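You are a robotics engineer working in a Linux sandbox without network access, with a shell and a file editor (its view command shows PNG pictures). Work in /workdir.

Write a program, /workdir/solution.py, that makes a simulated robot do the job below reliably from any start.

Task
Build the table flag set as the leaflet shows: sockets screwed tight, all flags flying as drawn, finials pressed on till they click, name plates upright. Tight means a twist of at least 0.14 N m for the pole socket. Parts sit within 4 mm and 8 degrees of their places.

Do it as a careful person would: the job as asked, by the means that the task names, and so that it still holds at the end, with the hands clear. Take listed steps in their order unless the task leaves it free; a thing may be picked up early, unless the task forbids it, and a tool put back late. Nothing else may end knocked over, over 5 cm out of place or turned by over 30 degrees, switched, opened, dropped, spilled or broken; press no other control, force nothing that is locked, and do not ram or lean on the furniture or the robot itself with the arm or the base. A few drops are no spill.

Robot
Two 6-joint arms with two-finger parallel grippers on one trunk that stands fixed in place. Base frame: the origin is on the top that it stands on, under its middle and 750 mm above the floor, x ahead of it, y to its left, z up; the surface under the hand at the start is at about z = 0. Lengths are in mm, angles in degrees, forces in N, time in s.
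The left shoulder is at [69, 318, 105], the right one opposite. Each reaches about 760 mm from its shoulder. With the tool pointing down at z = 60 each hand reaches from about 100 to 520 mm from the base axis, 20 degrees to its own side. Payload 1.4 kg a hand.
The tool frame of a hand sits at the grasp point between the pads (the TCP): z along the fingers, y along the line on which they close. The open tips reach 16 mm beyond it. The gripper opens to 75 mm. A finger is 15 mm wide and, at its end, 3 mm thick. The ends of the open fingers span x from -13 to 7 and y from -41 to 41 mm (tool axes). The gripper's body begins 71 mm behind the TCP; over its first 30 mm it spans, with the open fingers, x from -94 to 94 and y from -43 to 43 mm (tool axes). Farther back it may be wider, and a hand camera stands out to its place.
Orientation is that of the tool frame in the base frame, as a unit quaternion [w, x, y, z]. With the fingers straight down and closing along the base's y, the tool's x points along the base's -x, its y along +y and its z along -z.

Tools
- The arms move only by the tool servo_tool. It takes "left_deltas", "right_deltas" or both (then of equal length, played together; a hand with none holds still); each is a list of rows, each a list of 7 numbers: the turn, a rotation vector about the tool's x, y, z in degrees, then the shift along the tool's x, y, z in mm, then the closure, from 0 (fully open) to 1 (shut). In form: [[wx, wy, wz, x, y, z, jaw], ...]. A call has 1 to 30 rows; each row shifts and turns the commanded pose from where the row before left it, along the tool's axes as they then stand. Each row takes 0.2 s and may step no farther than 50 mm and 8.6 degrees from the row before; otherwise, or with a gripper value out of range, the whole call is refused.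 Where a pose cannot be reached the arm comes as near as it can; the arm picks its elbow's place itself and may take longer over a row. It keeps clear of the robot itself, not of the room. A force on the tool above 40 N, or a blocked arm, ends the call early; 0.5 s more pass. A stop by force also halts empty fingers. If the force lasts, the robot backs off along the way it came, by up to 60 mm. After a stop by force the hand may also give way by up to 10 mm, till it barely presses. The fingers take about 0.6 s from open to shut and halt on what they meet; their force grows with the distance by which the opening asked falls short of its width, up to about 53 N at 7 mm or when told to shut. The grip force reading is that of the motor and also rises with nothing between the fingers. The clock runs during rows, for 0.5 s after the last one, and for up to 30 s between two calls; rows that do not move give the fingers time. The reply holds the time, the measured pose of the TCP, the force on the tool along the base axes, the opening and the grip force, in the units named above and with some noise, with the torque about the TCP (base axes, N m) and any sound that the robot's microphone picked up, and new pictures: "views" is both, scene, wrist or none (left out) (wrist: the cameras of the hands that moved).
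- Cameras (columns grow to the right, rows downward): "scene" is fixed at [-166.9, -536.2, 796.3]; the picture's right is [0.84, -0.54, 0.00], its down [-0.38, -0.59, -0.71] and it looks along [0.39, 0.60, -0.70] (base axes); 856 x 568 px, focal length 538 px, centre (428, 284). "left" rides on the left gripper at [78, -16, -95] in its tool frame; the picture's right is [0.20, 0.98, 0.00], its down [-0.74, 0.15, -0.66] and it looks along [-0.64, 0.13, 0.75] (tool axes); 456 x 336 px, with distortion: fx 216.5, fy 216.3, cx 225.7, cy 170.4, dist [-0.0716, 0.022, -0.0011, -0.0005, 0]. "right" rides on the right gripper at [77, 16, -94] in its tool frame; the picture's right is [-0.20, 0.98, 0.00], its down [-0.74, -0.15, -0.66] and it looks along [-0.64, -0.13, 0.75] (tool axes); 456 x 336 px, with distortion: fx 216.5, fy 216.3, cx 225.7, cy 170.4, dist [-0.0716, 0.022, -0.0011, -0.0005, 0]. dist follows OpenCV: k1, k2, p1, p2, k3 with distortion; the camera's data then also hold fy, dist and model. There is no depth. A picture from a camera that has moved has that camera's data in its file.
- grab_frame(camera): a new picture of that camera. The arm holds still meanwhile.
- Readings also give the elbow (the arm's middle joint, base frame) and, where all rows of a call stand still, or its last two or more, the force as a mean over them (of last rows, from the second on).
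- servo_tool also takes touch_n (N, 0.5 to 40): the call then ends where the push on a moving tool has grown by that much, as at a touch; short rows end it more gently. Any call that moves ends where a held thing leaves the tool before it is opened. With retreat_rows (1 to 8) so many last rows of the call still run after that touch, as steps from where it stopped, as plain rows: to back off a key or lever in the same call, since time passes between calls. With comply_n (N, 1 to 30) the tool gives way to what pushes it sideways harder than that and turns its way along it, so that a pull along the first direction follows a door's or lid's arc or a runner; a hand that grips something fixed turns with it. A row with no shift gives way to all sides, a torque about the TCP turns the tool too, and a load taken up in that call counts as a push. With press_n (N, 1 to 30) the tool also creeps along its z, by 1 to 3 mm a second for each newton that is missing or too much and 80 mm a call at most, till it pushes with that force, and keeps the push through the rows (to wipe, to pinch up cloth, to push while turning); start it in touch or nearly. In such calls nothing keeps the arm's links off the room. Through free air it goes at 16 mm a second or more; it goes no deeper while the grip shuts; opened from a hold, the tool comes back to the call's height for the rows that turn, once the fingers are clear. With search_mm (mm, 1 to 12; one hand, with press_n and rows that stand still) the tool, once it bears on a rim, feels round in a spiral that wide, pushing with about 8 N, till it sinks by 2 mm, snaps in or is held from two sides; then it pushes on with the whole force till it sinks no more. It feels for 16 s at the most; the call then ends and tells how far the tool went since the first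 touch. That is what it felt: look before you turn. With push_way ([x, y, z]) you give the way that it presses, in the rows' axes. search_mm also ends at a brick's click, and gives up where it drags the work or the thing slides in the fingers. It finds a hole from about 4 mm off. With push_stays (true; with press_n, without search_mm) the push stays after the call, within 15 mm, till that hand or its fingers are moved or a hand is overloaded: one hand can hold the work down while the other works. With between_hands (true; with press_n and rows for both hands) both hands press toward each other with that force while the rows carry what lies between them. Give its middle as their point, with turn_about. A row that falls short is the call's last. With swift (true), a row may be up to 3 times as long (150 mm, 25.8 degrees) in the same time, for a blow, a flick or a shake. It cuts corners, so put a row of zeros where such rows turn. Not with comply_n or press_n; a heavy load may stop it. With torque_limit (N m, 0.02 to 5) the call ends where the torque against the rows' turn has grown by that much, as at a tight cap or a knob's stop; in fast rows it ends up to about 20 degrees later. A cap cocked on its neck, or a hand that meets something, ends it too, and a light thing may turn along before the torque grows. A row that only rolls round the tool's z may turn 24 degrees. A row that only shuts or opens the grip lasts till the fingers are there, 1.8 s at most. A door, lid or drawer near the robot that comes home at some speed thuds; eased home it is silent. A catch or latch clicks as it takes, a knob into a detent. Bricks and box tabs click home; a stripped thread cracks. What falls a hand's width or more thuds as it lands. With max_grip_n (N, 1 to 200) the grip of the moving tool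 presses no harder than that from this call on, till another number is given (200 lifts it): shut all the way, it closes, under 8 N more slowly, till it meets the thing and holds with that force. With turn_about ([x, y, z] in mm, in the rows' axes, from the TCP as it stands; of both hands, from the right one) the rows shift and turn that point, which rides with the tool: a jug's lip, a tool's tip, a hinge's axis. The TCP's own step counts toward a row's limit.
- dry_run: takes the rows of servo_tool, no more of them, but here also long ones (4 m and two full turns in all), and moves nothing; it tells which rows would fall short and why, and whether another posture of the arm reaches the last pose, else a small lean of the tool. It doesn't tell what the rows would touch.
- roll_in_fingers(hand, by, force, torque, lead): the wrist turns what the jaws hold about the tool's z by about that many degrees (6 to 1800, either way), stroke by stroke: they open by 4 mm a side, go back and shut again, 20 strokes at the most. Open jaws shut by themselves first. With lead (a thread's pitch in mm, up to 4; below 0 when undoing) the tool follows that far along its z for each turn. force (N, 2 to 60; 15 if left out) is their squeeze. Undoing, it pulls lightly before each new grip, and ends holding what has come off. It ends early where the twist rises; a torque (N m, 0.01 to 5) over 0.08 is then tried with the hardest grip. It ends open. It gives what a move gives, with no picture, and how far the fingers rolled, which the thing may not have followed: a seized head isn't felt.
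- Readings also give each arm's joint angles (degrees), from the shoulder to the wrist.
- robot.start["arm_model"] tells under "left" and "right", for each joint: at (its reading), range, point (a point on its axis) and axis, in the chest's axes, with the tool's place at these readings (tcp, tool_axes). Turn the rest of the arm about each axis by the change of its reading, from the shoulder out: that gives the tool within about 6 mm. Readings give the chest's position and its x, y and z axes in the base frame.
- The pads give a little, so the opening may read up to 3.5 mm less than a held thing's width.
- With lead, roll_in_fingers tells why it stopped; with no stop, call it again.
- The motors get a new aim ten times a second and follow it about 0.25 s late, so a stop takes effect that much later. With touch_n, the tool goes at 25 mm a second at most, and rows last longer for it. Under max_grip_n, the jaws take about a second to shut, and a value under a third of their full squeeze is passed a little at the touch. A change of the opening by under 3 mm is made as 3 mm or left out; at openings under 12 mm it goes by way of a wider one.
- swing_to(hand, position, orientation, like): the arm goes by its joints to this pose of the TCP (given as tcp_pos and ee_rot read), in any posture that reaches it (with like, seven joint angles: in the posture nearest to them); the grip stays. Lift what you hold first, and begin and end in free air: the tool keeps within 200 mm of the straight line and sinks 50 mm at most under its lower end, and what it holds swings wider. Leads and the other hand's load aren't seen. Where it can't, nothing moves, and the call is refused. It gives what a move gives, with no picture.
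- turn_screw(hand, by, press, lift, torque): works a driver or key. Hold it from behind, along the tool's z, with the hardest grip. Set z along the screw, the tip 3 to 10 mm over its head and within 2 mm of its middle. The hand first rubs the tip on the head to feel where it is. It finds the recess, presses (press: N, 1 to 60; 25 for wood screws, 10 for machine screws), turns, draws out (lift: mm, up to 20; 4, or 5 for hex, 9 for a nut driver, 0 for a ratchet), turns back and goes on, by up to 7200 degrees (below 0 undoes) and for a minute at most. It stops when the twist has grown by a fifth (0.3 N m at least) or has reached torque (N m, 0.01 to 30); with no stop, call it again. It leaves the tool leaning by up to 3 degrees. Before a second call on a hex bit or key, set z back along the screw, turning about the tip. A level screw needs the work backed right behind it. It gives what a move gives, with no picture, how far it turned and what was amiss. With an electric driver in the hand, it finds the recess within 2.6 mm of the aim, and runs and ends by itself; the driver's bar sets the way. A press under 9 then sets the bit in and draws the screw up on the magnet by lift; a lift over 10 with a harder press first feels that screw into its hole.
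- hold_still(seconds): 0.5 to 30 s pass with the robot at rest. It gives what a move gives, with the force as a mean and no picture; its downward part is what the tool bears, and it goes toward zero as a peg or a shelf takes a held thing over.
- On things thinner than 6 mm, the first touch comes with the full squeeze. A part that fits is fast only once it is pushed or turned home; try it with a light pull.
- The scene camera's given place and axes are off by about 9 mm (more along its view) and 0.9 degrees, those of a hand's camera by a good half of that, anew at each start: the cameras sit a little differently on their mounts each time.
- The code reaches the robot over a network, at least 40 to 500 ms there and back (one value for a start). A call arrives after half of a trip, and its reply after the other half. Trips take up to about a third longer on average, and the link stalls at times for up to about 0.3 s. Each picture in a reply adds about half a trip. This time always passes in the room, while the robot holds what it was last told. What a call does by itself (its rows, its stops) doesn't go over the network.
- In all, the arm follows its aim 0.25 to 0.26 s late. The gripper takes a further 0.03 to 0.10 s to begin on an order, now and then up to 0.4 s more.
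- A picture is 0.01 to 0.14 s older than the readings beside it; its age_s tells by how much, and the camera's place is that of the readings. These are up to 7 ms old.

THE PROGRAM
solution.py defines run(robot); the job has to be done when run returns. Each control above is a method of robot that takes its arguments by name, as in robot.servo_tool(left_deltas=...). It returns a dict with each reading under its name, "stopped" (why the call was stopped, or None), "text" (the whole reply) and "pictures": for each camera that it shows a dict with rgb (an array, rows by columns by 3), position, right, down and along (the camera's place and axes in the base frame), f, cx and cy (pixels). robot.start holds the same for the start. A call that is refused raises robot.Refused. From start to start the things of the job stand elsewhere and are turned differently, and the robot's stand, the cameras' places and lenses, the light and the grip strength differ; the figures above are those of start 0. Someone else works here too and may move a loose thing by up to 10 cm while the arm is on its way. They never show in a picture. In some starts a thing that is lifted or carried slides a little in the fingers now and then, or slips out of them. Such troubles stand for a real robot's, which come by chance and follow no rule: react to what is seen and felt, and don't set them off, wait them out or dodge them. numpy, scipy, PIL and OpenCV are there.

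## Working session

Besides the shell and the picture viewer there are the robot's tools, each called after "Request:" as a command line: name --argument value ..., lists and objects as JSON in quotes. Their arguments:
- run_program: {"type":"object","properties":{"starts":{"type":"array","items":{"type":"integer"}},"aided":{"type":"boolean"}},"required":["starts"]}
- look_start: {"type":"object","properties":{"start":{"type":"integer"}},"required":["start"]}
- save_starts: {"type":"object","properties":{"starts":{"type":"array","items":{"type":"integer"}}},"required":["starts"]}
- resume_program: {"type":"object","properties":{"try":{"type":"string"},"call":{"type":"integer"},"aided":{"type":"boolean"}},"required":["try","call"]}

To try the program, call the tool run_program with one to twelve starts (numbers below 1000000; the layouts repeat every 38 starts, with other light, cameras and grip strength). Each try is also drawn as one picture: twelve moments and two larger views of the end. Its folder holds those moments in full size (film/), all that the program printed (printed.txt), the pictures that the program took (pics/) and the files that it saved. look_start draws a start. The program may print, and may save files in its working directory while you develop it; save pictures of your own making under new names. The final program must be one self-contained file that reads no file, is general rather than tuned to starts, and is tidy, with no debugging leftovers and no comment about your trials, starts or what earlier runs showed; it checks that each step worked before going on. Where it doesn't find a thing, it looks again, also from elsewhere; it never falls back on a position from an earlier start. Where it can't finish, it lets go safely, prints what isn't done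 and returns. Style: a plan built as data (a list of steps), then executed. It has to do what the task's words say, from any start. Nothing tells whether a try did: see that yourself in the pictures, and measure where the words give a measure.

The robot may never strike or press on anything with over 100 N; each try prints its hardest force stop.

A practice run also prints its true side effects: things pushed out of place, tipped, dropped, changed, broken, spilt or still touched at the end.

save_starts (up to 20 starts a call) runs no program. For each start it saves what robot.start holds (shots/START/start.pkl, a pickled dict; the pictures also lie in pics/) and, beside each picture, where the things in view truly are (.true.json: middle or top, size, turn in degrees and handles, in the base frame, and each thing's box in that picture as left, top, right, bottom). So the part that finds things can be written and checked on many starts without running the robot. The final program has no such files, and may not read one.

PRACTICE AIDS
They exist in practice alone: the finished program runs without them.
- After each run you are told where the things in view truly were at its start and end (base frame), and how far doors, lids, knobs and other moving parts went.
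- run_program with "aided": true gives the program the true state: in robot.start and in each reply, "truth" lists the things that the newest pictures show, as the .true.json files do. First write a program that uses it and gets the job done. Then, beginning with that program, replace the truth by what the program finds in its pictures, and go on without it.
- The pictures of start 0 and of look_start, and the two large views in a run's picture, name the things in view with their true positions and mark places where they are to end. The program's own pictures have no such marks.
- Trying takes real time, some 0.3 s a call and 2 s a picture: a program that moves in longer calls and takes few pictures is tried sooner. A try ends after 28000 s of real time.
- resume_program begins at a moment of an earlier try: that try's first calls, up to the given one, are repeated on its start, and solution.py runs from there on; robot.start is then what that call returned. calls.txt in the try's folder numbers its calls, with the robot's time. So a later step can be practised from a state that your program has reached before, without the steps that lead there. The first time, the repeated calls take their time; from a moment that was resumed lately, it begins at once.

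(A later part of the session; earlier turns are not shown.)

```bash
cd /workdir; cat src/d_vision.py src/e_calibration.py
```

```text
# ---------------------------------------------------------------- pictures

FOCAL, CENTRE, FRAME = 240.0, np.array([279.5, 205.5]), (560, 412)


def straighten(picture):
    """A hand camera's picture without its distortion, and which of its pixels are real."""
    lens = np.array([[picture["f"], 0, picture["cx"]], [0, picture.get("fy", picture["f"]), picture["cy"]], [0, 0, 1]])
    ideal = np.array([[FOCAL, 0, CENTRE[0]], [0, FOCAL, CENTRE[1]], [0, 0, 1]])
    u, v = cv2.initUndistortRectifyMap(lens, np.array(picture.get("dist", [0.0] * 5)), None, ideal, FRAME, cv2.CV_32FC1)
    rgb = np.ascontiguousarray(picture["rgb"])
    real = (u > 1) & (u < rgb.shape[1] - 2) & (v > 1) & (v < rgb.shape[0] - 2)
    return cv2.remap(rgb, u, v, cv2.INTER_CUBIC, borderMode=cv2.BORDER_REPLICATE), real


def sample(image, pixels):
    """The image's values at pixels (rows x columns x 2), 0 outside it."""
    return cv2.remap(image, pixels.astype(np.float32), None, cv2.INTER_LINEAR)


def to_pixels(points):
    return points[..., :2] / np.maximum(points[..., 2:], 1e-3) * FOCAL + CENTRE


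def to_rays(pixels):
    return np.concatenate([(pixels - CENTRE) / FOCAL, np.ones(pixels.shape[:-1] + (1,))], -1)


class View:
    """A picture with the camera's pose and the pieces of the robot that may hide things in it."""

    def __init__(self, picture):
        self.rgb, self.real = straighten(picture)
        self.camera, self.covers, self.gains = np.eye(4), [], np.ones(3, np.float32)

    def paint(self, canvas, solid, T, value=1, corner=(0, 0)):
        """Fills the piece's shape in a canvas whose first pixel is the picture's pixel corner."""
        corners = carry(inverse(self.camera) @ T, solid.corners)
        if corners[:, 2].max() > 25:
            flat = to_pixels(corners if corners[:, 2].min() >= 20 else clip_near(corners)) - corner
            cv2.fillConvexPoly(canvas, cv2.convexHull(np.round(flat * 8).astype(np.int32)), value, shift=3)

    def open_area(self, margin, blockers=()):
        """The pixels that show the room, at least margin from the robot and the blockers."""
        hidden = (~self.real).astype(np.uint8)
        for solid, T in self.covers + list(blockers):
            self.paint(hidden, solid, T)
        return cv2.dilate(hidden, np.ones((2 * margin + 1,) * 2, np.uint8)) == 0

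    def depth(self, rays, blockers=()):
        """The depth at which each ray meets the robot or one of the blockers, given as (solid, pose)."""
        nearest = np.full(rays.shape[:-1], np.inf)
        ways = unit(rays.reshape(-1, 3))
        for solid, T in self.covers + list(blockers):
            eye = inverse(T) @ self.camera
            towards = (solid.middle - eye[:3, 3]) @ eye[:3, :3]
            if (ways @ towards).max() > np.sqrt(max(towards @ towards - solid.radius ** 2, 0)) - 1e-6 or length(towards) < solid.radius:
                nearest = np.minimum(nearest, solid.entry(eye[:3, 3], rays @ eye[:3, :3].T))
        return nearest


@dataclass
class Outline:
    """Points on a thing's outline in one view, and the picture's edges that lie across each."""
    points: np.ndarray
    pixels: np.ndarray
    normals: np.ndarray
    piece: np.ndarray
    edges: np.ndarray = None
    strengths: np.ndarray = None


def trace(solids, T, view, blockers):
    """The part of the outline of solids at pose T that the view can show."""
    to_camera = inverse(view.camera) @ T
    found = []
    for index, solid in enumerate(solids):
        corners = carry(to_camera, solid.corners)
        if solid.colour is None or corners[:, 2].max() < 25:
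            continue
        if corners[:, 2].min() < 20:
            corners = clip_near(corners)
        ring = corners[cv2.convexHull(to_pixels(corners).astype(np.float32), returnPoints=False)[:, 0]]
        flat = to_pixels(ring)
        sides = np.roll(flat, -1, 0) - flat
        ends = np.cumsum(length(sides))
        along = np.arange(0.7, ends[-1], np.clip(ends[-1] / 60, 1.5, 7))
        side = np.searchsorted(ends, along)
        share = (1 - (ends[side] - along) / length(sides[side]))[:, None]
        pixels = flat[side] + share * sides[side]
        depth = 1 / ((1 - share) / ring[side, 2:] + share / np.roll(ring, -1, 0)[side, 2:])
        found.append(np.column_stack([pixels, depth, unit(sides[side])[:, ::-1] * (1, -1), np.full(len(side), index)]))
    found = np.concatenate(found + [np.zeros((0, 6))])
    found = found[(np.abs(found[:, :2] - CENTRE) < CENTRE - 3).all(1)]
    found = found[view.real[found[:, 1].astype(int), found[:, 0].astype(int)]]
    pixels, depth, normals, piece = found[:, :2], found[:, 2], found[:, 3:5], found[:, 5].astype(int)
    rays = to_rays(np.stack([pixels + 2.5 * normals, pixels - 2.5 * normals, pixels + 0.8 * normals]))
    keep = np.ones(len(found), bool)
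    eye = inverse(to_camera)
    for index, solid in enumerate(solids):
        alike = np.array([other.colour == solid.colour for other in solids])[piece]
        keep &= (solid.entry(eye[:3, 3], rays[2] @ eye[:3, :3].T) >= np.where(alike, np.inf, depth - 0.5)) | (piece == index)
    if keep.any():
        keep &= (view.depth(rays[:2], blockers) > depth - 2).all(0)
    return Outline(carry(eye, rays_at(pixels, depth)[keep]), pixels[keep], normals[keep], piece[keep])


def rays_at(pixels, depth):
    return to_rays(pixels) * depth[:, None]


def clip_near(corners, near=20.0):
    """The corners of what is left of a convex piece beyond the camera's near plane."""
    front, behind = corners[corners[:, 2] >= near][:, None], corners[corners[:, 2] < near][None]
    cuts = front + (behind - front) * (front[..., 2:] - near) / (front[..., 2:] - behind[..., 2:])
    return np.concatenate([front[:, 0], cuts.reshape(-1, 3)])


def find_edges(outline, solids, view, reach):
    """Notes the four likeliest edges across each outline point, weighed by the colours beside them."""
    steps = np.arange(-reach - 3, reach + 3.1, 0.5)
    across = outline.pixels[:, None] + outline.normals[:, None] * steps[:, None]
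    along = outline.normals[:, None, ::-1] * (0.8, -0.8)
    profile = sum(sample(view.rgb, across + k * along).astype(np.float32) for k in (-1, 0, 1)) / 3
    slope = length(profile[:, 7:-5] - profile[:, 5:-7])
    level = length(profile[:, 6:-6]) + 60
    strength = slope / (slope + 0.06 * level)
    colours = np.array([solid.colour or "" for solid in solids])[outline.piece]
    for colour in set(colours) & set(COLOURS):
        rows = colours == colour
        share = COLOURS[colour](profile[rows] * view.gains)
        inside, outside = np.maximum(share[:, :-12], share[:, 3:-9]), (share[:, 12:] + share[:, 10:-2]) / 2
        strength[rows] *= (0.12 + 0.88 * inside) * (1 - 0.8 * outside)
    before, here, after = slope[:, :-2], slope[:, 1:-1], slope[:, 2:]
    peaks = np.where((here > before) & (here >= after), strength[:, 1:-1], 0)
    places = steps[7:-7] + 0.25 * (before - after) / np.minimum(before + after - 2 * here, -1e-6)
    best = np.argsort(-peaks, 1)[:, :4]
    outline.strengths = np.take_along_axis(peaks, best, 1)
    outline.edges = np.where(outline.strengths > 0, np.take_along_axis(places, best, 1), 0)


def outline_motion(outline, T, view):
    """How far each outline point moves across its edge (pixels) for each part of a nudge of T."""
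    world = carry(T, outline.points)
    local = carry(inverse(view.camera), world)
    pull = np.column_stack([outline.normals, -(outline.normals * local[:, :2]).sum(1) / local[:, 2]])
    pull = (pull * FOCAL / local[:, 2:]) @ view.camera[:3, :3].T
    return np.column_stack([pull, np.radians(np.cross(world - T[:3, 3], pull))])


@dataclass
class Fit:
    pose: np.ndarray
    support: float = 0.0
    count: int = 0
    spread: np.ndarray = None


def fit_outline(solids, start, views, slack, blockers=(), reaches=(6, 3, 2), prior=None, sway=0.6):
    """Moves solids from the start pose till their outline lies on the pictures' edges.

    slack is how far (mm and degrees, outer axes) the pose may be from the prior, sway how far (mm) each camera
    may be from its place. The fit's support is the share of the outline that lies on an edge."""
    T, prior = start, start if prior is None else prior
    weights = np.concatenate([1 / np.asarray(slack, float) ** 2, np.full(3 * len(views), 1 / sway ** 2)])
    state, result = np.zeros(len(weights)), Fit(start, spread=np.asarray(slack, float))
    for reach in reaches:
        rows, edges, strengths = [], [], []
        for k, view in enumerate(views):
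            outline = trace(solids, T, view, blockers)
            if len(outline.points) < 4:
                continue
            find_edges(outline, solids, view, reach + (1 if len(views) > 1 else 0))
            motion = outline_motion(outline, T, view)
            rows.append(np.zeros((len(motion), len(weights))))
            rows[-1][:, :6], rows[-1][:, 6 + 3 * k:9 + 3 * k] = motion, motion[:, :3]
            edges.append(outline.edges)
            strengths.append(outline.strengths)
        if not rows:
            return Fit(T, spread=result.spread)
        rows, edges, strengths = map(np.concatenate, (rows, edges, strengths))
        away = np.concatenate([offset(T, prior), np.zeros(3 * len(views))])
        state[:6] = 0
        for blur in np.geomspace(reach / 1.6, max(0.45, reach / 5), 6):
            belief = strengths * np.exp(-0.5 * ((edges - (rows @ state)[:, None]) / blur) ** 2)
            trust = belief.sum(1) / (belief.sum(1) + 0.15)
            target = (belief * edges).sum(1) / (belief.sum(1) + 1e-9)
            weighted = rows.T * (trust / (1.5 * blur) ** 2)
            normal = weighted @ rows + np.diag(weights)
            state = np.linalg.solve(normal, weighted @ target - weights * away)
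        T = nudge(T, state[:6])
        close = (strengths * np.exp(-0.5 * ((edges - (rows @ state)[:, None]) / 0.8) ** 2)).max(1)
        result = Fit(T, float(np.minimum(close / 0.45, 1).mean()), len(rows), np.sqrt(np.diag(np.linalg.inv(normal))[:6]))
    return result


# ---------------------------------------------------------------- calibration

class Build:
    """How one arm and its camera truly stand, given what its motors read.

    The values are joint zero errors, bending under weight, gear play, and small errors of the arm's foot and hand."""
    USUAL = np.array([0] * 6 + [0, 0.07, 0.14, 0.2, 1.1, 0] + [0.13, 0.05, 0.02, 0.04, 0.06, 0.04] + [0] * 8 + [-0.9, 0, 0, 0])
    SPREAD = np.array([1, 1, 1, 3, 2, 2] + [0.01, 0.04, 0.08, 0.15, 0.4, 0.3] + [0.04] * 6
                      + [0.7, 0.7, 0.7, 0.15, 0.15, 0.01] + [0.5, 0.1, 0.5, 0.25, 0.25, 0.25])

    def __init__(self, side, mount, values=USUAL):
        self.side, self.mount, self.values = side, mount, values
        self.zero, self.bending, self.play, foot, hand = np.split(values, 5)
        self.root = shift(60, 300 * side) @ twist(foot)
        self.tool = TOOL @ shift(*hand[:3])
        self.camera = shift(z=TIP) @ twist(np.r_[0, 0, 0, hand[3:]]) @ shift(z=-TIP) @ mount

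    def true_joints(self, read, way, weight=None):
        return read + self.zero + self.bending * (weight_torques(read) if weight is None else weight) - self.play * way

    def read_joints(self, true, way):
        return true - self.zero - self.bending * weight_torques(true - self.zero) + self.play * way


def table_image(view, low, scale, height=8.0):
    """The homography from pixels of a plan of the table (scale pixels a mm, from the corner low) to the view's pixels."""
    to_camera = inverse(view.camera) @ shift(low[0], low[1], height)
    lens = np.array([[FOCAL, 0, CENTRE[0]], [0, FOCAL, CENTRE[1]], [0, 0, 1]])
    return lens @ to_camera[:3, [0, 1, 3]] @ np.diag([1 / scale, 1 / scale, 1])


def find_features(view):
    """Rays and codes of features, found in the picture itself and in the picture laid flat on the table."""
    sift = cv2.SIFT_create(900, contrastThreshold=0.012, enable_precise_upscale=True)
    grey, usable = cv2.cvtColor(view.rgb, cv2.COLOR_RGB2GRAY), view.open_area(5).astype(np.uint8)
    grey = cv2.convertScaleAbs(grey, alpha=150 / np.median(grey[usable > 0]))
    ahead = view.camera[:2, 3] + 150 * view.camera[:2, Z]
    warp, size = table_image(view, ahead - 330, 0.7), (460, 460)
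    plan, plan_usable = (cv2.warpPerspective(a, warp, size, flags=cv2.INTER_LINEAR | cv2.WARP_INVERSE_MAP) for a in (grey, usable))
    plan_usable[(np.dstack([*np.meshgrid(np.arange(460), np.arange(460)), np.ones(size)]) @ warp[2]) < 50] = 0
    rays, codes = [np.zeros((0, 2))], [np.zeros((0, 128), np.float32)]
    for image, mask, back in ((grey, usable, np.eye(3)), (plan, cv2.erode(plan_usable, np.ones((7, 7), np.uint8)), warp)):
        points, found = sift.detectAndCompute(image, mask)
        if points:
            rays.append(to_rays(cv2.perspectiveTransform(np.array([[p.pt for p in points]]), back)[0])[:, :2])
            codes.append(np.sqrt(found / found.sum(1, keepdims=True)))
    return np.concatenate(rays), np.concatenate(codes)


def match_features(features, cameras, doubt):
    """Features that several cameras see, if those point right to within doubt degrees.

    Gives each sighting's view, feature and ray."""
    ways = [unit(np.column_stack([rays, np.ones(len(rays))]) @ camera[:3, :3].T) for (rays, _), camera in zip(features, cameras)]
    firsts = np.cumsum([0] + [len(way) for way in ways])
    pairs = [np.zeros((0, 2), int)]
    for i, j in itertools.combinations(range(len(cameras)), 2):
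        if min(len(ways[i]), len(ways[j])) < 20 or cameras[i][:3, Z] @ cameras[j][:3, Z] < -0.2:
            continue
        alike = features[i][1] @ features[j][1].T
        nearest, mine = alike.argmax(1), np.arange(len(alike))
        best = alike[mine, nearest]
        mutual = alike.max(0)[nearest] <= best
        alike[mine, nearest] = 0
        baseline, theirs = unit(cameras[j][:3, 3] - cameras[i][:3, 3]), ways[j][nearest]
        aside = np.degrees(np.abs((unit(np.cross(ways[i], baseline)) * theirs).sum(1)))
        meeting = (ways[i] - theirs) @ baseline > -np.radians(doubt)
        clear = (1 - best) < (0.6 if doubt > 2 else 0.85) * (1 - alike.max(1))
        mine = np.flatnonzero(mutual & clear & meeting & (aside < doubt) & (best > 0.88))
        if doubt > 2 and len(mine) >= 12:
            agree = cv2.findEssentialMat(features[i][0][mine], features[j][0][nearest[mine]], np.eye(3), cv2.RANSAC, 0.99, 1 / FOCAL, 200)[1]
            mine = mine[:0] if agree is None else mine[agree[:, 0] > 0]
        if len(mine) >= (11 if doubt > 2 else 5):
            pairs.append(np.column_stack([firsts[i] + mine, firsts[j] + nearest[mine]]))
    pairs = np.concatenate(pairs)
    graph = sparse.coo_matrix((np.ones(len(pairs)), pairs.T), (firsts[-1], firsts[-1]))
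    feature = csgraph.connected_components(graph, directed=False)[1]
    view = np.repeat(np.arange(len(cameras)), np.diff(firsts))
    sightings = np.bincount(feature)
    distinct = np.bincount(np.unique(np.column_stack([feature, view]), axis=0)[:, 0])
    good = ((sightings >= 2) & (sightings == distinct))[feature]
    return view[good], np.unique(feature[good], return_inverse=True)[1], np.concatenate([rays for rays, _ in features])[good]


def sum_by(index, values):
    out = np.zeros((index.max() + 1,) + values.shape[1:])
    np.add.at(out, index, values)
    return out


def cross_rays(cameras, feature, rays):
    """The point nearest to all rays of each feature."""
    ways = unit(np.einsum("nij,nj->ni", cameras[:, :3, :3], np.column_stack([rays, np.ones(len(rays))])))
    across = np.eye(3) - ways[:, :, None] * ways[:, None]
    points = np.linalg.solve(sum_by(feature, across) + 1e-9 * np.eye(3), sum_by(feature, across @ cameras[:, :3, 3:]))[..., 0]
    first = np.unique(feature, return_index=True)[1]
    depth = ((points - cameras[first, :3, 3]) * ways[first]).sum(1)
    return np.where(((depth < 100) | (depth > 3000))[:, None], cameras[first, :3, 3] + 1000 * ways[first], points)


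def adjust_bundle(cameras_of, values, spread, scales, view, feature, rays):
    """The values (about 0, give or take spread) with which the cameras agree best on the features.

    Also gives the features' places and how far (pixels) each sighting misses."""
    points = cross_rays(cameras_of(values)[view], feature, rays)
    shape = (6 * len(cameras_of(values)), 3 * len(points))
    cells = [a.ravel() for a in np.broadcast_arrays(6 * view[:, None, None] + np.arange(6)[:, None], 3 * feature[:, None, None] + np.arange(3))]
    for scale in scales:
        cameras = cameras_of(values)
        effect = np.stack([offset(cameras_of(values + 1e-3 * step), cameras).ravel() for step in np.diag(spread)], 1) / (1e-3 * spread)
        reach, axes = points[feature] - cameras[view, :3, 3], cameras[view, :3, :3]
        local = np.einsum("nij,ni->nj", axes, reach)
        depth = np.maximum(local[:, 2:], 30)
        miss = (local[:, :2] / depth - rays) * FOCAL
        weight = ((local[:, 2] > 30) / np.hypot(scale, length(miss)))[:, None, None]
        by_point = np.concatenate([np.broadcast_to(np.eye(2), (len(view), 2, 2)), -(local[:, :2] / depth)[..., None]], 2)
        by_point = by_point * weight * FOCAL / depth[..., None] @ np.swapaxes(axes, 1, 2)
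        by_camera = np.concatenate([-by_point, np.radians(np.cross(by_point, reach[:, None]))], 2)
        point_t, camera_t, error = np.swapaxes(by_point, 1, 2), np.swapaxes(by_camera, 1, 2), miss[..., None] * weight
        damping = np.eye(3) / (0.3 * length(points - (300, 0, 200)) + 50)[:, None, None] ** 2
        point_give = np.linalg.inv(sum_by(feature, point_t @ by_point) + damping)
        point_pull = sum_by(feature, point_t @ error)
        own, own_pull = np.zeros((len(cameras), 6, 6)), np.zeros((len(cameras), 6, 1))
        np.add.at(own, view, camera_t @ by_camera)
        np.add.at(own_pull, view, camera_t @ error)
        tie = camera_t @ by_point
        ties, eased = (sparse.csr_matrix((block.ravel(), cells), shape) for block in (tie, tie @ point_give[feature]))
        stiffness = sparse.block_diag(list(own)).toarray() - (eased @ ties.T).toarray()
        pull = own_pull.ravel() - eased @ point_pull.ravel()
        step = -np.linalg.solve(effect.T @ stiffness @ effect + np.diag(spread ** -2.0), effect.T @ pull + values / spread ** 2)
        values = values + step
        points = points - (point_give @ (point_pull + (ties.T @ (effect @ step)).reshape(-1, 3, 1)))[..., 0]
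    return values, points, length(miss)


def find_mount(side, views):
    """The camera's pose on the gripper, from where the open fingers show in pictures taken with them."""
    stated = twist((77.7, -16.1, -94.7, -34.35, -27.96, 74.7) if side > 0 else (77.7, 16.1, -94.7, -29.48, -36.21, 96.83))
    view = copy.copy(views[0])
    view.rgb = np.median([v.rgb for v in views], 0).astype(np.uint8)
    view.camera, view.covers = stated, [(box((-70, 12), (-70, 70), (-50, -36)), np.eye(4))]
    fingers = [Solid(piece.corners + (0, way * OPENING / 2, 0), "grip") for way in (1, -1) for piece in FINGER_PIECES[way][:2]]
    slack = (6, 4, 7, 0.2, 0.2, 0.2)
    fits = [fit_outline(fingers, pose(position=stated[:3, :3] @ guess), [view], slack, reaches=(9, 5, 3), prior=np.eye(4), sway=0.01)
            for guess in itertools.product((-5, 0, 5), (-5, 0, 5), (-16, -8, 0, 8, 16))]
    best = max(fits, key=lambda fit: fit.support)
    return inverse(fit_outline(fingers, best.pose, [view], slack, reaches=(3, 2, 2), prior=np.eye(4), sway=0.01).pose) @ stated


def fit_builds(builds, views):
    """Builds for both arms that make the views agree, and the points of the room that were matched."""
    features = [find_features(view) for view in views]
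    read, way = np.array([v.read for v in views]), np.array([v.way for v in views])
    weight, side = weight_torques(read), np.array([v.side for v in views])

    def builds_of(values):
        return [Build(b.side, b.mount, Build.USUAL + part) for b, part in zip(builds, np.split(values, len(builds)))]

    def cameras_of(values):
        cameras = np.zeros((len(views), 4, 4))
        for b in builds_of(values):
            own = side == b.side
            cameras[own] = links(b.root, b.true_joints(read[own], way[own], weight[own]), b.tool)[:, 6] @ b.camera
        return cameras

    values, spread = np.zeros(len(builds) * len(Build.SPREAD)), np.tile(Build.SPREAD, len(builds))
    for doubt, scales in ((10, (25, 20, 15, 10, 8, 5, 4, 3, 2, 1.5, 1.5, 1)), (1, (3, 2, 1.5, 1, 0.8, 0.7, 0.7, 0.7))):
        view, feature, rays = match_features(features, cameras_of(values), doubt)
        if len(view) < 200:
            raise Trouble("too few features are seen to calibrate the arms")
        values, points, miss = adjust_bundle(cameras_of, values, spread, scales, view, feature, rays)
    if np.median(miss) > 1.2:
        raise Trouble("the pictures don't agree on how the arms stand")
    return builds_of(values), points[np.bincount(feature, miss < 1.2) >= 3], float(np.median(miss))
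```

```bash
cd /workdir; cat src/f_arm.py src/g_planning.py
```

```text
# ---------------------------------------------------------------- the arms

STIFFNESS = np.radians([80, 80, 80, 10, 10, 10])  # N m per degree
FRICTION = np.array([0.3, 0.55, 0.45, 0.5, 0.5, 0.4])  # degrees that a joint trails its aim
ROW_MM, ROW_DEGREES = 48.0, 8.3


def eased(count):
    """Shares of a way, from its first step to its end, that begin and end gently."""
    steps = np.minimum(1, np.minimum(np.arange(count) + 0.8, np.arange(count)[::-1] * 0.8 + 0.3) / 2.2)
    return np.cumsum(steps) / steps.sum()


class Arm:
    """One arm. It is told true poses; it turns them into what the motors must read, and leads their friction."""

    def __init__(self, robot, name):
        self.robot, self.name, self.side = robot, name, SIDES[name]
        self.stated_root = shift(60, 300 * self.side)
        self.build = Build(self.side, np.eye(4))
        self.gains = np.ones(3)
        self.held, self.grasp = None, None
        self.opening = OPENING
        self.way = np.zeros(6)
        self.leads = np.array([-FRICTION, FRICTION])
        self.take_readings(robot.start)
        self.aim, self.aim_known = self.read.copy(), False

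    def take_readings(self, reply):
        self.reply = reply
        angles, mirror = reply[f"{self.name}_joint angles"], -self.side
        read = np.array([mirror * angles[0], angles[1], angles[3], angles[4], mirror * (angles[5] - 90), mirror * angles[6]])
        frames = links(self.stated_root, read)
        rates = np.radians(1000 * np.array([joint_torques(frames, frames[6, :3, 3], way) for way in np.eye(3)]))
        miss = reply[f"{self.name}_tcp_pos"] - frames[6, :3, 3]
        self.read = read + rates.T @ np.linalg.solve(rates @ rates.T + 12 * np.eye(3), miss)
        self.width, self.force = reply[f"{self.name}_gripper_width"], np.array(reply[f"{self.name}_wrist_force"])

    @property
    def joints(self):
        return self.build.true_joints(self.read, self.way)

    @property
    def tool(self):
        return self.frames(self.joints)[6]

    def frames(self, q):
        return links(self.build.root, q, self.build.tool)

    def solve(self, tool):
        return solve_joints(self.build.root, tool, self.build.tool)

    def leeway(self, q):
        """Degrees left to the nearest joint limit; far below 0 where there is no posture."""
        read = q - self.build.zero
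        return np.nan_to_num(np.minimum(read - JOINT_LOW, JOINT_HIGH - read).min(-1), nan=-99)

    def rows(self, aims):
        """Servo rows that take the commanded pose through these joint aims."""
        rows, jaw = [], float(np.clip(1 - self.opening / OPENING, 0, 1))
        for aim in np.clip(aims, JOINT_LOW + 0.3, JOINT_HIGH - 0.3):
            for count in itertools.count(1):
                tools = links(self.stated_root, np.linspace(self.aim, aim, count + 1))[:, 6]
                steps = untwist(inverse(tools[:-1]) @ tools[1:])
                if length(steps[:, :3]).max() < ROW_MM and length(steps[:, 3:]).max() < ROW_DEGREES:
                    break
            rows += [[*map(float, step[3:]), *map(float, step[:3]), jaw] for step in steps]
            self.aim = aim
        return rows

    def servo(self, aims, **options):
        rows = self.rows(aims)
        for first in range(0, len(rows), 30):
            self.take_readings(self.robot.servo_tool(**{f"{self.name}_deltas": rows[first:first + 30]}, **options))
            if self.reply["stopped"]:
                self.lose_aim()
                raise Trouble(f"the {self.name} arm was stopped: {self.reply['stopped']}")

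    def lose_aim(self):
        self.aim, self.aim_known = self.read + self.leads.mean(0), False

    def renew_aim(self):
        """Sets the commanded pose afresh, so that it is known again. Only for use in free air."""
        aim = np.clip(self.read, JOINT_LOW + 1, JOINT_HIGH - 1)
        tool, mirror = links(self.stated_root, aim)[6], -self.side
        like = [mirror * aim[0], aim[1], 0, aim[2], aim[3], mirror * aim[4] + 90, mirror * aim[5]]
        self.take_readings(self.robot.swing_to(hand=self.name, position=tool[:3, 3].tolist(), like=[float(a) for a in like],
                                               orientation=np.roll(Rotation.from_matrix(tool[:3, :3]).as_quat(), 1).tolist()))
        self.aim, self.aim_known = aim, True

    def follow(self, path, free=True, extra=0.0):
        """Moves through true joint angles, a row for each. In free air the arm learns how far its joints trail."""
        last, before, way, aims = self.joints, self.read, self.way, []
        going = np.zeros(6, bool)
        for q in path:
            stepping = np.abs(q - last) > 0.035
            way, last, going = np.where(stepping, np.sign(q - last), way), np.where(stepping, q, last), going | stepping
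            aims.append(np.where(going, self.build.read_joints(q, way) + np.where(way > 0, self.leads[1], self.leads[0]), self.aim))
        self.servo(np.array(aims) + extra)
        moved = np.abs(self.read - before) > 0.1
        self.way = np.where(going & (moved | (len(path) > 3)), way, self.way)
        if free:
            surprise = np.where(going & moved, self.aim - self.read - np.where(way > 0, self.leads[1], self.leads[0]), 0)
            if np.abs(surprise).max() > 3:
                self.lose_aim()
            else:
                self.leads = self.leads + surprise * np.where([way < 0, way > 0], 0.7, 0.5)

    def travel(self, stops):
        """Moves in straight lines of the joints through the given postures."""
        path, last = [], self.joints
        for stop in stops:
            tools = self.frames(np.linspace(last, stop, 8))[:, 6]
            steps = untwist(inverse(tools[:-1]) @ tools[1:])
            rows = max(7 * length(steps[:, :3]).max() / 44, 7 * length(steps[:, 3:]).max() / 7.6, np.abs(stop - last).max() / 7)
            path += list(last + (stop - last) * eased(int(rows) + 4)[:, None])
            last = stop
        self.follow(path)

    def line(self, start, goal, shares):
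        path = self.solve(nudge(start, offset(goal, start) * np.asarray(shares)[:, None]))
        if self.leeway(path).min() < -1.5:
            raise Trouble(f"the {self.name} arm can't reach that far")
        return path

    def glide(self, goal, step=10.0, free=True):
        """Moves the tool in a straight line, by at most step mm a row."""
        way = offset(goal, self.tool)
        count = int(max(length(way[:3]), 2.5 * length(way[3:])) / step + 2.5)
        self.follow(self.line(self.tool, goal, eased(count)), free)

    def miss(self, goal):
        """How far the tool is from a pose, counting a turn as it shows 40 mm from the fingers."""
        way = offset(goal, self.tool)
        return float(np.hypot(length(way[:3]), np.radians(length(way[3:])) * 40))

    def settle(self, goal, within=0.6, tries=4):
        for _ in range(tries):
            if self.miss(goal) < within:
                break
            self.follow(self.line(self.tool, goal, [1, 1]))

    def set_opening(self, opening, **options):
        self.opening = opening
        self.servo([self.aim] * 2, **options)

    def look(self):
        """A new picture from this hand, at rest."""
        self.servo([self.aim], views="wrist")
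        pictures = self.reply.get("pictures") or {}
        if self.name not in pictures:
            pictures = self.robot.grab_frame(camera=self.name)["pictures"]
        view = View(pictures[self.name])
        view.side, view.read, view.way, view.width = self.side, self.read, self.way, self.width
        return self.place_view(view)

    def place_view(self, view):
        view.tool = self.frames(self.build.true_joints(view.read, view.way))[6]
        view.camera, view.covers, view.gains = view.tool @ self.build.camera, gripper_pieces(view.tool, view.width), np.float32(self.gains)
        return view

    def body(self, q):
        """The balls of the arm's links, without the gripper."""
        frames = self.frames(q)
        return np.concatenate([moved_balls(frames[..., k, :, :], balls) for k, balls in enumerate(LINK_BALLS)], -2)

    def hand(self, width, load=True):
        """The balls of the gripper and of what it holds, in tool axes."""
        balls = gripper_balls(self.side, width)
        if load and self.held is not None:
            balls = np.concatenate([balls, moved_balls(inverse(self.grasp), self.held.balls())])
        return balls


# ---------------------------------------------------------------- keeping clear

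FAR = 30.0  # clearances beyond this all count the same
TRAVEL_MARGIN = 14.0
JOINT_WEIGHTS = np.array([1.3, 1.3, 1.1, 1, 1, 0.9])


def gap_to_things(balls, things):
    """For each set of balls (..., n, 4), the least gap to the table and the things."""
    flat = balls.reshape(-1, 4)
    gaps = np.minimum(flat[:, 2] - flat[:, 3], FAR)
    lows, highs = (flat[:, :3] - flat[:, 3:] - FAR).T.copy(), (flat[:, :3] + flat[:, 3:] + FAR).T.copy()
    low_all, high_all = lows.min(1), highs.max(1)
    for thing in things:
        low, high = thing.bounds()
        if (low < high_all).all() and (high > low_all).all():
            near = np.flatnonzero(np.all([(lows[k] < high[k]) & (highs[k] > low[k]) for k in range(3)], 0))
            if len(near):
                gaps[near] = np.minimum(gaps[near], thing.distance(flat[near, :3]) - flat[near, 3])
    return gaps.reshape(balls.shape[:-1]).min(-1)


def gap_between(some, others):
    apart = length(some[..., :, None, :3] - others[..., None, :, :3]) - some[..., :, None, 3] - others[..., None, :, 3]
    return apart.min((-1, -2))


class Space:
    """The room that one arm has: things stand in it, and the other arm keeps still in the given posture."""

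    def __init__(self, arm, things, other, other_joints, hand):
        self.arm, self.things, self.hand = arm, things, hand
        rough = other.hand(other.width)[2 * len(FINGER_BALLS) - 1:]
        self.other = np.concatenate([other.body(other_joints), moved_balls(other.frames(other_joints)[6], np.concatenate([rough, FINGER_HULL]))])

    def clearance(self, q):
        q = np.atleast_2d(q)
        if len(q) > 400:
            return np.concatenate([self.clearance(part) for part in np.array_split(q, len(q) // 300)])
        tool, body = self.arm.frames(q)[:, 6], self.arm.body(q)
        hand = moved_balls(tool, self.hand)
        gaps = gap_to_things(np.concatenate([hand, body[:, 4:]], 1), self.things)
        rough = np.concatenate([hand[:, 2 * len(FINGER_BALLS)::2], hand[:, 2 * len(FINGER_BALLS) + len(HAND_BALLS)][:, None],
                                moved_balls(tool, FINGER_HULL)], 1)
        gaps = np.minimum(gaps, gap_between(rough, body[:, :12]) - 4)
        return np.minimum(gaps, gap_between(np.concatenate([rough, body[:, 6:]], 1), self.other) - 10)

    def route(self, start, goal):
        """Postures through which the arm gets from start to goal in straight lines of its joints, or None."""
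        ends = np.array([start, goal])
        end_tools, end_gaps = self.arm.frames(ends)[:, 6], self.clearance(ends)

        def slack(q):
            tools = self.arm.frames(q)[:, 6]
            away = length(tools[:, None, :3, 3] - end_tools[:, :3, 3]) + 50 * length(tools[:, None, :3, Z] - end_tools[:, :3, Z])
            return self.clearance(q) - np.minimum(TRAVEL_MARGIN, (end_gaps - 1.5 + 0.12 * away).min(1))

        def open_way(a, b):
            return slack(np.linspace(a, b, int(np.abs(a - b).max() / 1.6) + 3)).min() >= 0

        if open_way(start, goal):
            return [goal]
        rng = np.random.default_rng(0)
        for count in (60, 220):
            rises = [nudge(tool, np.r_[back * -tool[:3, Z] + up * UP, 0, 0, 0]) for tool in end_tools
                     for back, up in ((0, 35), (0, 80), (0, 140), (40, 0), (90, 0), (40, 60), (90, 120))]
            share = rng.choice([0, 1, 0.5, 0.25, 0.75], (count, 1))
            strewn = start + share * (goal - start) + rng.normal(size=(count, 6)) * rng.choice([6, 14, 28], (count, 1)) - (0, 12, 0, 6, 0, 0)
            stops = np.concatenate([np.nan_to_num(self.arm.solve(np.array(rises)), nan=999), strewn])
            stops = stops[length(stops) < 900]
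            stops = np.clip(stops, JOINT_LOW + self.arm.build.zero + 3, JOINT_HIGH + self.arm.build.zero - 3)
            stops = np.concatenate([ends, stops[slack(stops) >= 1]])
            costs, checked = length((stops[:, None] - stops) * JOINT_WEIGHTS) + 25, set()
            costs[0, 1] = costs[1, 0] = 0
            for _ in range(count):
                previous = csgraph.dijkstra(costs, indices=0, return_predecessors=True)[1]
                if previous[1] < 0:
                    break
                chain = [1]
                while chain[-1]:
                    chain.append(previous[chain[-1]])
                for a, b in zip(chain, chain[1:]):
                    if (a, b) not in checked and not open_way(stops[a], stops[b]):
                        costs[a, b] = costs[b, a] = 0
                        break
                    checked.add((a, b))
                else:
                    return list(stops[chain[-2::-1]])
        return None
```

```bash
cd /workdir; cat src/h_parts.py src/i_cell.py dev.py x1.py lg.py shapefit.py truth.py build.py
```

```text
# ---------------------------------------------------------------- the set's parts
# A part's frame sits at the middle of its foot, z up. The base's x runs to the right as the leaflet shows it.

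BASE_TOP, STUD_TOP, BOARD_TOP = 20.0, 30.0, 8.0
STUDS = ((-138, 17), (-35, 17), (70, 17))
SLOTS = ((-104, -30), (104, -30))
BASE = ([box((-165, 165), (-45, 45), (0, BASE_TOP), "mahogany")]
        + [lathe([(BASE_TOP, 3), (STUD_TOP, 3)], "steel", at) for at in STUDS]
        + [box((x - 50, x + 50), (y - 7, y + 7), (BASE_TOP, 30), "brass") for x, y in SLOTS])
SOCKET = [lathe([(0, 14), (14, 14)], "brass"), lathe([(14, 9), (38, 9)], "brass")]
FINIAL = [lathe([(0, 6.5), (11, 6.5)], "brass"), lathe([(9, 6), (12, 8.2), (15, 8.5), (18, 7.3), (28, 0.3)], "brass")]
POLE = [lathe([(0, 4), (158, 4)], "steel"), lathe([(72, 7), (76, 7)], "steel")]


# ---------------------------------------------------------------- the work cell

# Joint angles of the left arm; the right arm takes them mirrored.
PARKED = (30, -25, 85, 70, 0, 0)
SURVEY = ((42, -41, 109, 82, 9, 39), (63, -22, 107, 71, -5, 91), (2, -12, 104, 81, -37, 80), (-57, -21, 107, 74, -23, 103),
          (-35, 22, 62, 62, 15, 35), (-35, -25, 105, 75, 0, -15), (-66, 34, 34, 76, -41, -102), (-50, 1, 121, -13, -29, -101),
          (-62, -3, 92, 60, -6, -100), (-56, -33, 105, 79, -2, -93), (0, -35, 105, 80, 0, 0), (5, 5, 80, 66, -8, -30),
          (9, -11, 102, 80, 34, -104), (70, -16, 111, 72, 46, -97))
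MAST = Thing("mast", [Solid([(x + dx, y, z) for x, z in ((0, 0), (0, 80), (-330, 620)) for dx in (-45, 45) for y in (-45, 45)])], np.eye(4))
FEET = [Thing("arm foot", [box((-40, 40), (-102, 102), (0, 20))], shift(60, 300 * side)) for side in SIDES.values()]
UNSEEN = Thing("room not yet seen", [box((215, 600), (130, 900), (0, 185)), box((140, 600), (-900, 900), (0, 120)),
                                     Solid([(x, y, z) for y in (-500, 600) for x, z in ((455, 0), (540, 330), (800, 0), (800, 330))])], np.eye(4))


def mirrored(posture, side):
    return np.array(posture, float) * (side, 1, 1, 1, side, side)


class Cell:
    """Both arms and what is known to stand around them."""

    def __init__(self, robot):
        self.robot = robot
        self.arms = [Arm(robot, name) for name in SIDES]
        self.things = [MAST, *FEET, UNSEEN]
        self.busy = None
        self.rng = np.random.default_rng(1)

    def other(self, arm):
        return self.arms[1 - self.arms.index(arm)]

    def space(self, arm, width=None, skip=(), load=True):
        """The arm's room once the other arm is parked, unless that one is busy where it is."""
        other = self.other(arm)
        things = [thing for thing in self.things if thing not in skip and thing is not arm.held and thing is not other.held]
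        posture = other.joints if other is self.busy else mirrored(PARKED, other.side)
        return Space(arm, things, other, posture, arm.hand(max(arm.width, arm.opening) if width is None else width, load))

    def park(self, arm):
        posture = mirrored(PARKED, arm.side)
        if np.abs(arm.joints - posture).max() > 7:
            other, space = self.other(arm), self.space(arm)
            self.take_route(arm, Space(arm, space.things, other, other.joints, space.hand), posture)

    def go(self, arm, posture, opening=None):
        """Takes an arm to a posture through free air; the fingers go to the opening on the way."""
        if self.other(arm) is not self.busy:
            self.park(self.other(arm))
        space = self.space(arm, None if opening is None else max(opening, arm.width))
        self.take_route(arm, space, posture, opening)

    def take_route(self, arm, space, posture, opening=None):
        stops = space.route(arm.joints, posture)
        if stops is None:
            raise Trouble(f"the {arm.name} arm finds no free way")
        if not arm.aim_known and space.clearance(arm.joints)[0] > 8:
            arm.renew_aim()
        arm.opening = arm.opening if opening is None else opening
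        arm.travel(stops)
        if not arm.aim_known and space.clearance(arm.joints)[0] > 8:
            arm.renew_aim()
            arm.travel([posture])

    def rise(self, arm):
        """Takes an arm straight up out of whatever stands round it, before anything has been seen."""
        start = arm.tool
        outward = np.cross(unit((start[:3, 3] - arm.build.root[:3, 3]) * (1, 1, 0)), UP)
        tools = np.array([nudge(start, np.r_[(z - start[2, 3]) * UP, outward * np.interp(z, (start[2, 3], 145, 250), (0, 3, 36))])
                          for z in np.linspace(start[2, 3], 250, 9)[1:]])
        path = arm.solve(tools)
        arm.opening = OPENING
        arm.follow(path[np.isfinite(path).all(1)], free=False)
        arm.renew_aim()

    def calibrate(self):
        """Looks round with both hands, finds how the arms truly stand, and gives the views and the matched points."""
        for arm in self.arms:
            self.rise(arm)
        views = []
        for arm in self.arms:
            own = []
            for posture in SURVEY:
                self.go(arm, mirrored(posture, arm.side))
                own.append(arm.look())
            arm.build = Build(arm.side, find_mount(arm.side, own))
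            for view in own:
                arm.place_view(view)
            views += own
        builds, points, miss = fit_builds([arm.build for arm in self.arms], views)
        print(f"arms calibrated on {len(points)} points, {miss:.2f} pixels off")
        for arm, build in zip(self.arms, builds):
            arm.build = build
            own = [arm.place_view(view) for view in views if view.side == arm.side]
            arm.gains = table_gains(own)
            for view in own:
                arm.place_view(view)
        return views, points

    def sight_lines(self, eyes, point, skip=()):
        """Which of the eyes have a free line of sight to the point."""
        free = np.ones(len(eyes), bool)
        for thing in self.things:
            if thing not in skip and thing is not UNSEEN:
                back = inverse(thing.pose)
                start = carry(back, [point])[0]
                for solid in thing.solids:
                    if solid.distance(start) > 1:
                        free &= solid.entry(start, carry(back, eyes) - start) > 1
        return free

    def look_at(self, point, distance, arms=None, skip=(), apart_from=(), elevation=55):
        """A picture of a point from about that distance, from another side than the given views."""
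        choices = []
        for arm in arms or [a for a in self.arms if a is not self.busy]:
            count = 1500
            swing = np.degrees(np.arctan2(*(point - arm.build.root[:3, 3])[1::-1]))
            pitch, tip, roll, out, across, farther = self.rng.uniform((95, -65, -110, -75, -25, 0.85), (205, 65, 110, -35, 25, 1.5), (count, 6)).T
            tools = turn(Z, swing) @ turn(Y, pitch) @ turn(X, tip) @ turn(Z, roll)
            eye = arm.build.camera[:3, 3]
            ways = unit(np.column_stack([out, across * 0.6, np.full(count, 45.0)]) + (45, 0, 0) - eye)
            rays = np.einsum("nij,nj->ni", tools[:, :3, :3], ways)
            eyes = point - rays * distance * farther[:, None]
            tools[:, :3, 3] = eyes - tools[:, :3, :3] @ eye
            postures = arm.solve(tools)
            costs = (np.abs(postures - arm.joints).max(1) / 60 + 3 * np.abs(farther - 1)
                     + np.abs(np.degrees(np.arcsin(-rays[:, 2])) - elevation) / 25)
            for view in apart_from:
                costs += 4 * ramp(rays @ unit(point - view.camera[:3, 3]), 0.6, 1)
            good = np.flatnonzero((arm.leeway(postures) > 3) & self.sight_lines(eyes, point, skip))
            good = good[np.argsort(costs[good])][:250]
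            if len(good):
                good = good[self.space(arm).clearance(postures[good]) > TRAVEL_MARGIN]
            choices += [(costs[k], arm, postures[k]) for k in good[:2]]
        for _, arm, posture in sorted(choices, key=lambda choice: choice[0]):
            try:
                self.go(arm, posture)
                return arm.look()
            except Trouble as trouble:
                print(trouble)
        raise Trouble("no camera gets to see the place")


def table_gains(views):
    """The factors that make the table top neutral grey in one camera's pictures."""
    spots = np.column_stack(grid(np.arange(110, 450, 12), np.arange(-600, 600, 12), [0]))
    colours = np.concatenate([sample(view.rgb, pixels[None])[0] for view in views
                              for pixels in [to_pixels(carry(inverse(view.camera), spots))]]).astype(float)
    colours = colours[(colours.min(1) > 70) & (colours[:, 2] > 0.78 * colours[:, 0])]
    return 150 / np.median(colours, 0)
# development helpers, appended to the program in practice runs only
import pickle,time,sys
np.set_printoptions(precision=2,suppress=True,linewidth=170)
class Logged:
    def __init__(s,robot): s.r=robot; s.start=robot.start; s.Refused=robot.Refused; s.log=[]; s.n=0; s.truth={}; s.see(robot.start)
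    def see(s,r):
        tr=r.get('truth')
        if tr: s.last_truth=tr
    def __getattr__(s,name):
        if name.startswith('__'): raise AttributeError(name)
        def f(**k):
            r=getattr(s.r,name)(**k); s.n+=1; s.see(r)
            s.log.append((name,k,{a:b for a,b in r.items() if a!='pictures'})); return r
        return f
VIEWS=[]
_look=Arm.look
def _logged_look(self):
    v=_look(self); v.call=self.robot.n; v.clock=self.reply['clock']; VIEWS.append(v); return v
Arm.look=_logged_look
def pack_view(v):
    d={k:getattr(v,k) for k in ('side','read','way','width','camera','tool','gains','call','clock')}; d['png']=cv2.imencode('.png',v.rgb)[1]; return d
def dump(cell,name='log.pkl',**more):
    pickle.dump(dict(calls=cell.robot.log,views=[pack_view(v) for v in VIEWS],builds=[(a.build.side,a.build.mount,a.build.values) for a in cell.arms],**more),open(name,'wb'))
def start_number():
    sys.path.insert(0,'/workdir'); import os,re
    return os.getcwd()
def layout_of(robot):
    import json,glob
    T=robot.start['truth']; T=T if isinstance(T,list) else sum([v if isinstance(v,list) else v['things'] for v in T.values()],[])
    sys.path.insert(0,'/workdir'); from truth import things
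    mine={(t['name'],tuple(t['centre'])) for t in T}
    s=max(range(38),key=lambda s:len(mine&{(t['name'],tuple(t['centre'])) for t in things(s)}))
    out=things(s); out+=[t for t in T if not any(u['name']==t['name'] and length(np.subtract(u['centre'],t['centre']))<4 for u in out)]
    return s,out
def run(robot):
    robot=Logged(robot); cell=Cell(robot); s,T=layout_of(robot); print('layout',s,start_number()); points=None; tests=[]
    try:
        t=time.process_time(); views,points=cell.calibrate(); print('cpu',time.process_time()-t,'clock',cell.arms[1].reply['clock'])
        for a in cell.arms: print(a.name,a.build.zero,a.build.values[24:],a.gains)
        cell.things.remove(UNSEEN); cell.things.append(Thing('leaf',UNSEEN.solids[2:],np.eye(4)))
        cell.things.append(Thing('floor',[box((100,600),(-800,800),(0,45))],np.eye(4)))
        P=np.array([t['centre'] for t in T if t['name']=='flag pole'])
        cell.things.append(Thing('tray',[box((130,600),(50,500),(0,150))],shift(0,P[:,1].min())))
        for p in P: cell.things.append(Thing('pole',[lathe([(0,12),(172,12)])],shift(p[0],p[1])))
        for t in T:
            if 'size' in t and t['size'][0]==98 and t['tilt']<30: cell.things.append(Thing('flag',[lathe([(0,55),(75,55)])],shift(*t['centre'][:2])))
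        todo=[]
        by=lambda n:[np.array(t['centre']) for t in T if n in t['name']]
        for p in by('socket')[:2]+by('finial')[:2]: todo.append((p,165,55,2))
        todo.append((P[1]-[0,0,20],200,35,2)); b=by('base')[0]; todo.append((b,220,60,3))
        for p in by('table flag')+by('office'): todo.append((p,180,60,1))
        todo.append((by('plate')[0],180,45,2))
        for p,d,el,n in todo:
            got=[]
            for k in range(n):
                try: got.append(cell.look_at(p,d,apart_from=got,elevation=el,skip=[t for t in cell.things if t.name in('floor','flag')]))
                except Trouble as e: print(e); continue
                a=cell.arms[0 if got[-1].side>0 else 1]
                if k==0:
                    goal=a.tool@twist(np.r_[cell.rng.normal(size=2)*3,-cell.rng.uniform(5,30),0,0,0])
                    try:
                        kind=len(tests)%3; seq=np.array([[1.8,-1.5,1.2,-.9,.6,-.3,0],[3,-2.6,2.2,-1.8,1.5,-1.2,1,-.8,.6,-.4,0],[1.5,-1.1,.7,-.3,0]][kind])
                        a.glide(goal); ms=[offset(a.tool,goal)[:3]]; r=a.build.read_joints(a.solve(goal),0); c=a.leads.mean(0)
                        for i in range(4):
                            a.servo(r+c+seq[:,None]*np.array([.35,.65,-.45,-.5,-.55,.45])); a.way=np.zeros(6); ms.append(offset(a.tool,goal)[:3]); c=c+.8*(r-a.read)
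                        tests.append([kind,*length(np.array(ms))])
                    except Trouble as e: print(e)
        print(np.array(sorted(tests))); print('clock',a.reply['clock'],'cpu',time.process_time())
    finally: dump(cell,points=points,truth=T)
import build; build.build((),'S.py')
from S import *
import S,pickle
np.set_printoptions(precision=2,suppress=True,linewidth=190)
def qm(q): return Rotation.from_quat(np.roll(q,-1)).as_matrix()
def rd(r,h):
    a=r[h+'_joint angles']; m=-SIDES[h]; return np.array([m*a[0],a[1],a[3],a[4],m*(a[5]-90),m*a[6]])
def load(run): return pickle.load(open(f'/workdir/runs/{run}/log.pkl','rb'))
def aims(L,h):
    root=shift(60,300*SIDES[h]); T=None; out=[]
    for i,(n,k,r) in enumerate(L['calls']):
        if n=='swing_to' and k['hand']==h: T=pose(qm(k['orientation']),k['position']); out.append((i,0,solve_joints(root,T),rd(r,h),r))
        elif h+'_deltas' in k and T is not None:
            for row in k[h+'_deltas']: T=T@twist(row[3:6]+row[:3])
            out.append((i,len(k[h+'_deltas']),solve_joints(root,T),rd(r,h),r))
    return out
def unpack(d):
    v=View.__new__(View); v.__dict__.update(d); v.rgb=cv2.imdecode(d['png'],1); v.real=REAL; v.covers=gripper_pieces(v.tool,v.width); return v
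REAL=View(pickle.load(open('/workdir/shots/0/start.pkl','rb'))['pictures']['left']).real
RUNS=['010_start1','010_start3']+['011_start%d'%k for k in (7,12,18,25,34,36)]
def place(v,B):
    b=B[0 if v.side>0 else 1]; v.tool=links(b.root,b.true_joints(v.read,v.way),b.tool)[6]; v.camera=v.tool@b.camera; v.covers=gripper_pieces(v.tool,v.width)
def calibrated(run):
    import os
    L=load(run); V=[unpack(d) for d in L['views']]; f=f'/workdir/v/B_{run}.pkl'
    if not os.path.exists(f):
        B=[Build(s,find_mount(s,[v for v in V[:28] if v.side==s])) for s in (1,-1)]
        for v in V: place(v,B)
        B,P,m=fit_builds(B,V[:28]); pickle.dump(([(b.side,b.mount,b.values) for b in B],P),open(f,'wb'))
    b,P=pickle.load(open(f,'rb')); B=[Build(*a) for a in b]
    for v in V: place(v,B)
    for s in (1,-1):
        g=np.float32(table_gains([v for v in V[:28] if v.side==s]))
        for v in V:
            if v.side==s: v.gains=g
    return V,L['truth'],P,B
def sees(v,p,m=3):
    l=carry(inverse(v.camera),[p])[0]; u=to_pixels(l)
    return l[2]>40 and (np.abs(u-CENTRE)<CENTRE-12).all() and v.open_area(m)[int(u[1]),int(u[0])]
def crop(v,p,half,n=150):
    l=carry(inverse(v.camera),[p])[0]; c=to_pixels(l); h=half*FOCAL/l[2]; s=n/(2*h)
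    im=np.clip(v.rgb*v.gains,0,255).astype(np.uint8)[...,::-1]
    return cv2.rotate(cv2.warpAffine(im,np.array([[s,0,-(c[0]-h)*s],[0,s,-(c[1]-h)*s]]),(n,n),flags=cv2.INTER_CUBIC),cv2.ROTATE_180)
from S import *
def hull_dist(corners,T,view,px):
    c=carry(inverse(view.camera)@T,corners)
    if c[:,2].min()<20: c=clip_near(c)
    u=to_pixels(c); r=u[cv2.convexHull(u.astype(np.float32),returnPoints=False)[:,0]]
    n=unit(np.roll(r,-1,0)-r)[:,::-1]*(1,-1)
    return (px@n.T-(r*n).sum(1)).max(1)
def shape_step(make,p,sig,p0,items,reach=2,blur=.7):
    """items: dicts views,T,prior,slack,(blockers),(sway). Returns new p; updates T."""
    sol=make(p); sols=[make(p+.2*np.eye(len(p))[k]) for k in range(len(p))]
    H=np.diag(1/sig**2); g=-(p-p0)/sig**2; back=[]; E=[]
    for it in items:
        A=[];B=[];r=[];w=[]; nv=len(it['views'])
        for iv,v in enumerate(it['views']):
            o=trace(sol,it['T'],v,it.get('blockers',()))
            if len(o.points)<4: continue
            find_edges(o,sol,v,reach); b=o.strengths*np.exp(-.5*(o.edges/blur)**2); e=(b*o.edges).sum(1)/(b.sum(1)+1e-9)
            J=np.zeros((len(e),len(p)))
            for i in set(o.piece):
                m=o.piece==i; d0=hull_dist(sol[i].corners,it['T'],v,o.pixels[m])
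                for k in range(len(p)):
                    if not np.allclose(sols[k][i].corners,sol[i].corners): J[m,k]=-(hull_dist(sols[k][i].corners,it['T'],v,o.pixels[m])-d0)/.2
            mo=outline_motion(o,it['T'],v); bb=np.zeros((len(e),6+3*nv)); bb[:,:6]=mo; bb[:,6+3*iv:9+3*iv]=mo[:,:3]
            A.append(J);B.append(bb);r.append(e);w.append(b.sum(1)/(b.sum(1)+.15))
        if not A: continue
        A,B,r,w=map(np.concatenate,(A,B,r,w)); W=np.r_[1/np.array(it['slack'],float)**2,[1/it.get('sway',.01)**2]*(3*nv)]
        N=np.linalg.inv((B.T*w)@B+np.diag(W)); gb=(B.T*w)@r-W*np.r_[offset(it['T'],it['prior']),np.zeros(3*nv)]; C=(A.T*w)@B
        H+=(A.T*w)@A-C@N@C.T; g+=(A.T*w)@r-C@N@gb; back.append((it,N,gb,C)); E.append(np.sqrt((w*r*r).sum()/w.sum()))
    d=np.linalg.solve(H,g)
    for it,N,gb,C in back: it['T']=nudge(it['T'],(N@(gb-C.T@d))[:6])
    return p+d,np.sqrt(np.diag(np.linalg.inv(H))),np.mean(E)
def draw(v,things,s=3,roi=None,blockers=(),rot=True,pad=12,bright=1):
    im=v.rgb[...,::-1]; im=np.clip(im*float(bright),0,255).astype(np.uint8); os=[trace(sol,T,v,blockers).pixels for sol,T in things]; px=np.concatenate(os+[np.zeros((0,2))])
    if roi=='auto':
        if len(px)<3: return None
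        c=(px.min(0)+px.max(0))/2; h=np.ptp(px,axis=0).max()/2+pad; n=s; s=n/(2*h); M=np.array([[s,0,-(c[0]-h)*s],[0,s,-(c[1]-h)*s]]); size=(n,n)
    else:
        x0,y0,x1,y1=roi or (0,0,*FRAME); M=np.array([[s,0,-x0*s],[0,s,-y0*s]],float); size=(int((x1-x0)*s),int((y1-y0)*s))
    im=cv2.warpAffine(im,M,size,flags=cv2.INTER_CUBIC)
    for u in px@M[:,:2].T+M[:,2]:
        x,y=np.round(u).astype(int)
        if s>=2: cv2.circle(im,(x,y),1,(0,255,0),-1)
        elif 0<=x<size[0] and 0<=y<size[1]: im[y,x]=(0,255,0)
    return cv2.rotate(im,cv2.ROTATE_180) if rot else im
import json,glob
def things(s):
    out=[]
    for c in ('scene','left','right'):
        for t in json.load(open(f'/workdir/shots/{s}/pics/000_{c}.true.json'))['things']:
            if not any(u['name']==t['name'] and u['centre']==t['centre'] for u in out): out.append(t)
    return out
import sys,glob
def build(extra=(),out='solution.py'):
    s=''.join(open(f).read() for f in sorted(glob.glob('/workdir/src/*.py')))
    for f in extra: s+='\n\n'+open(f).read()
    open('/workdir/'+out,'w').write(s)
if __name__=='__main__':
    build(sys.argv[1:]); build((),'S.py')
```

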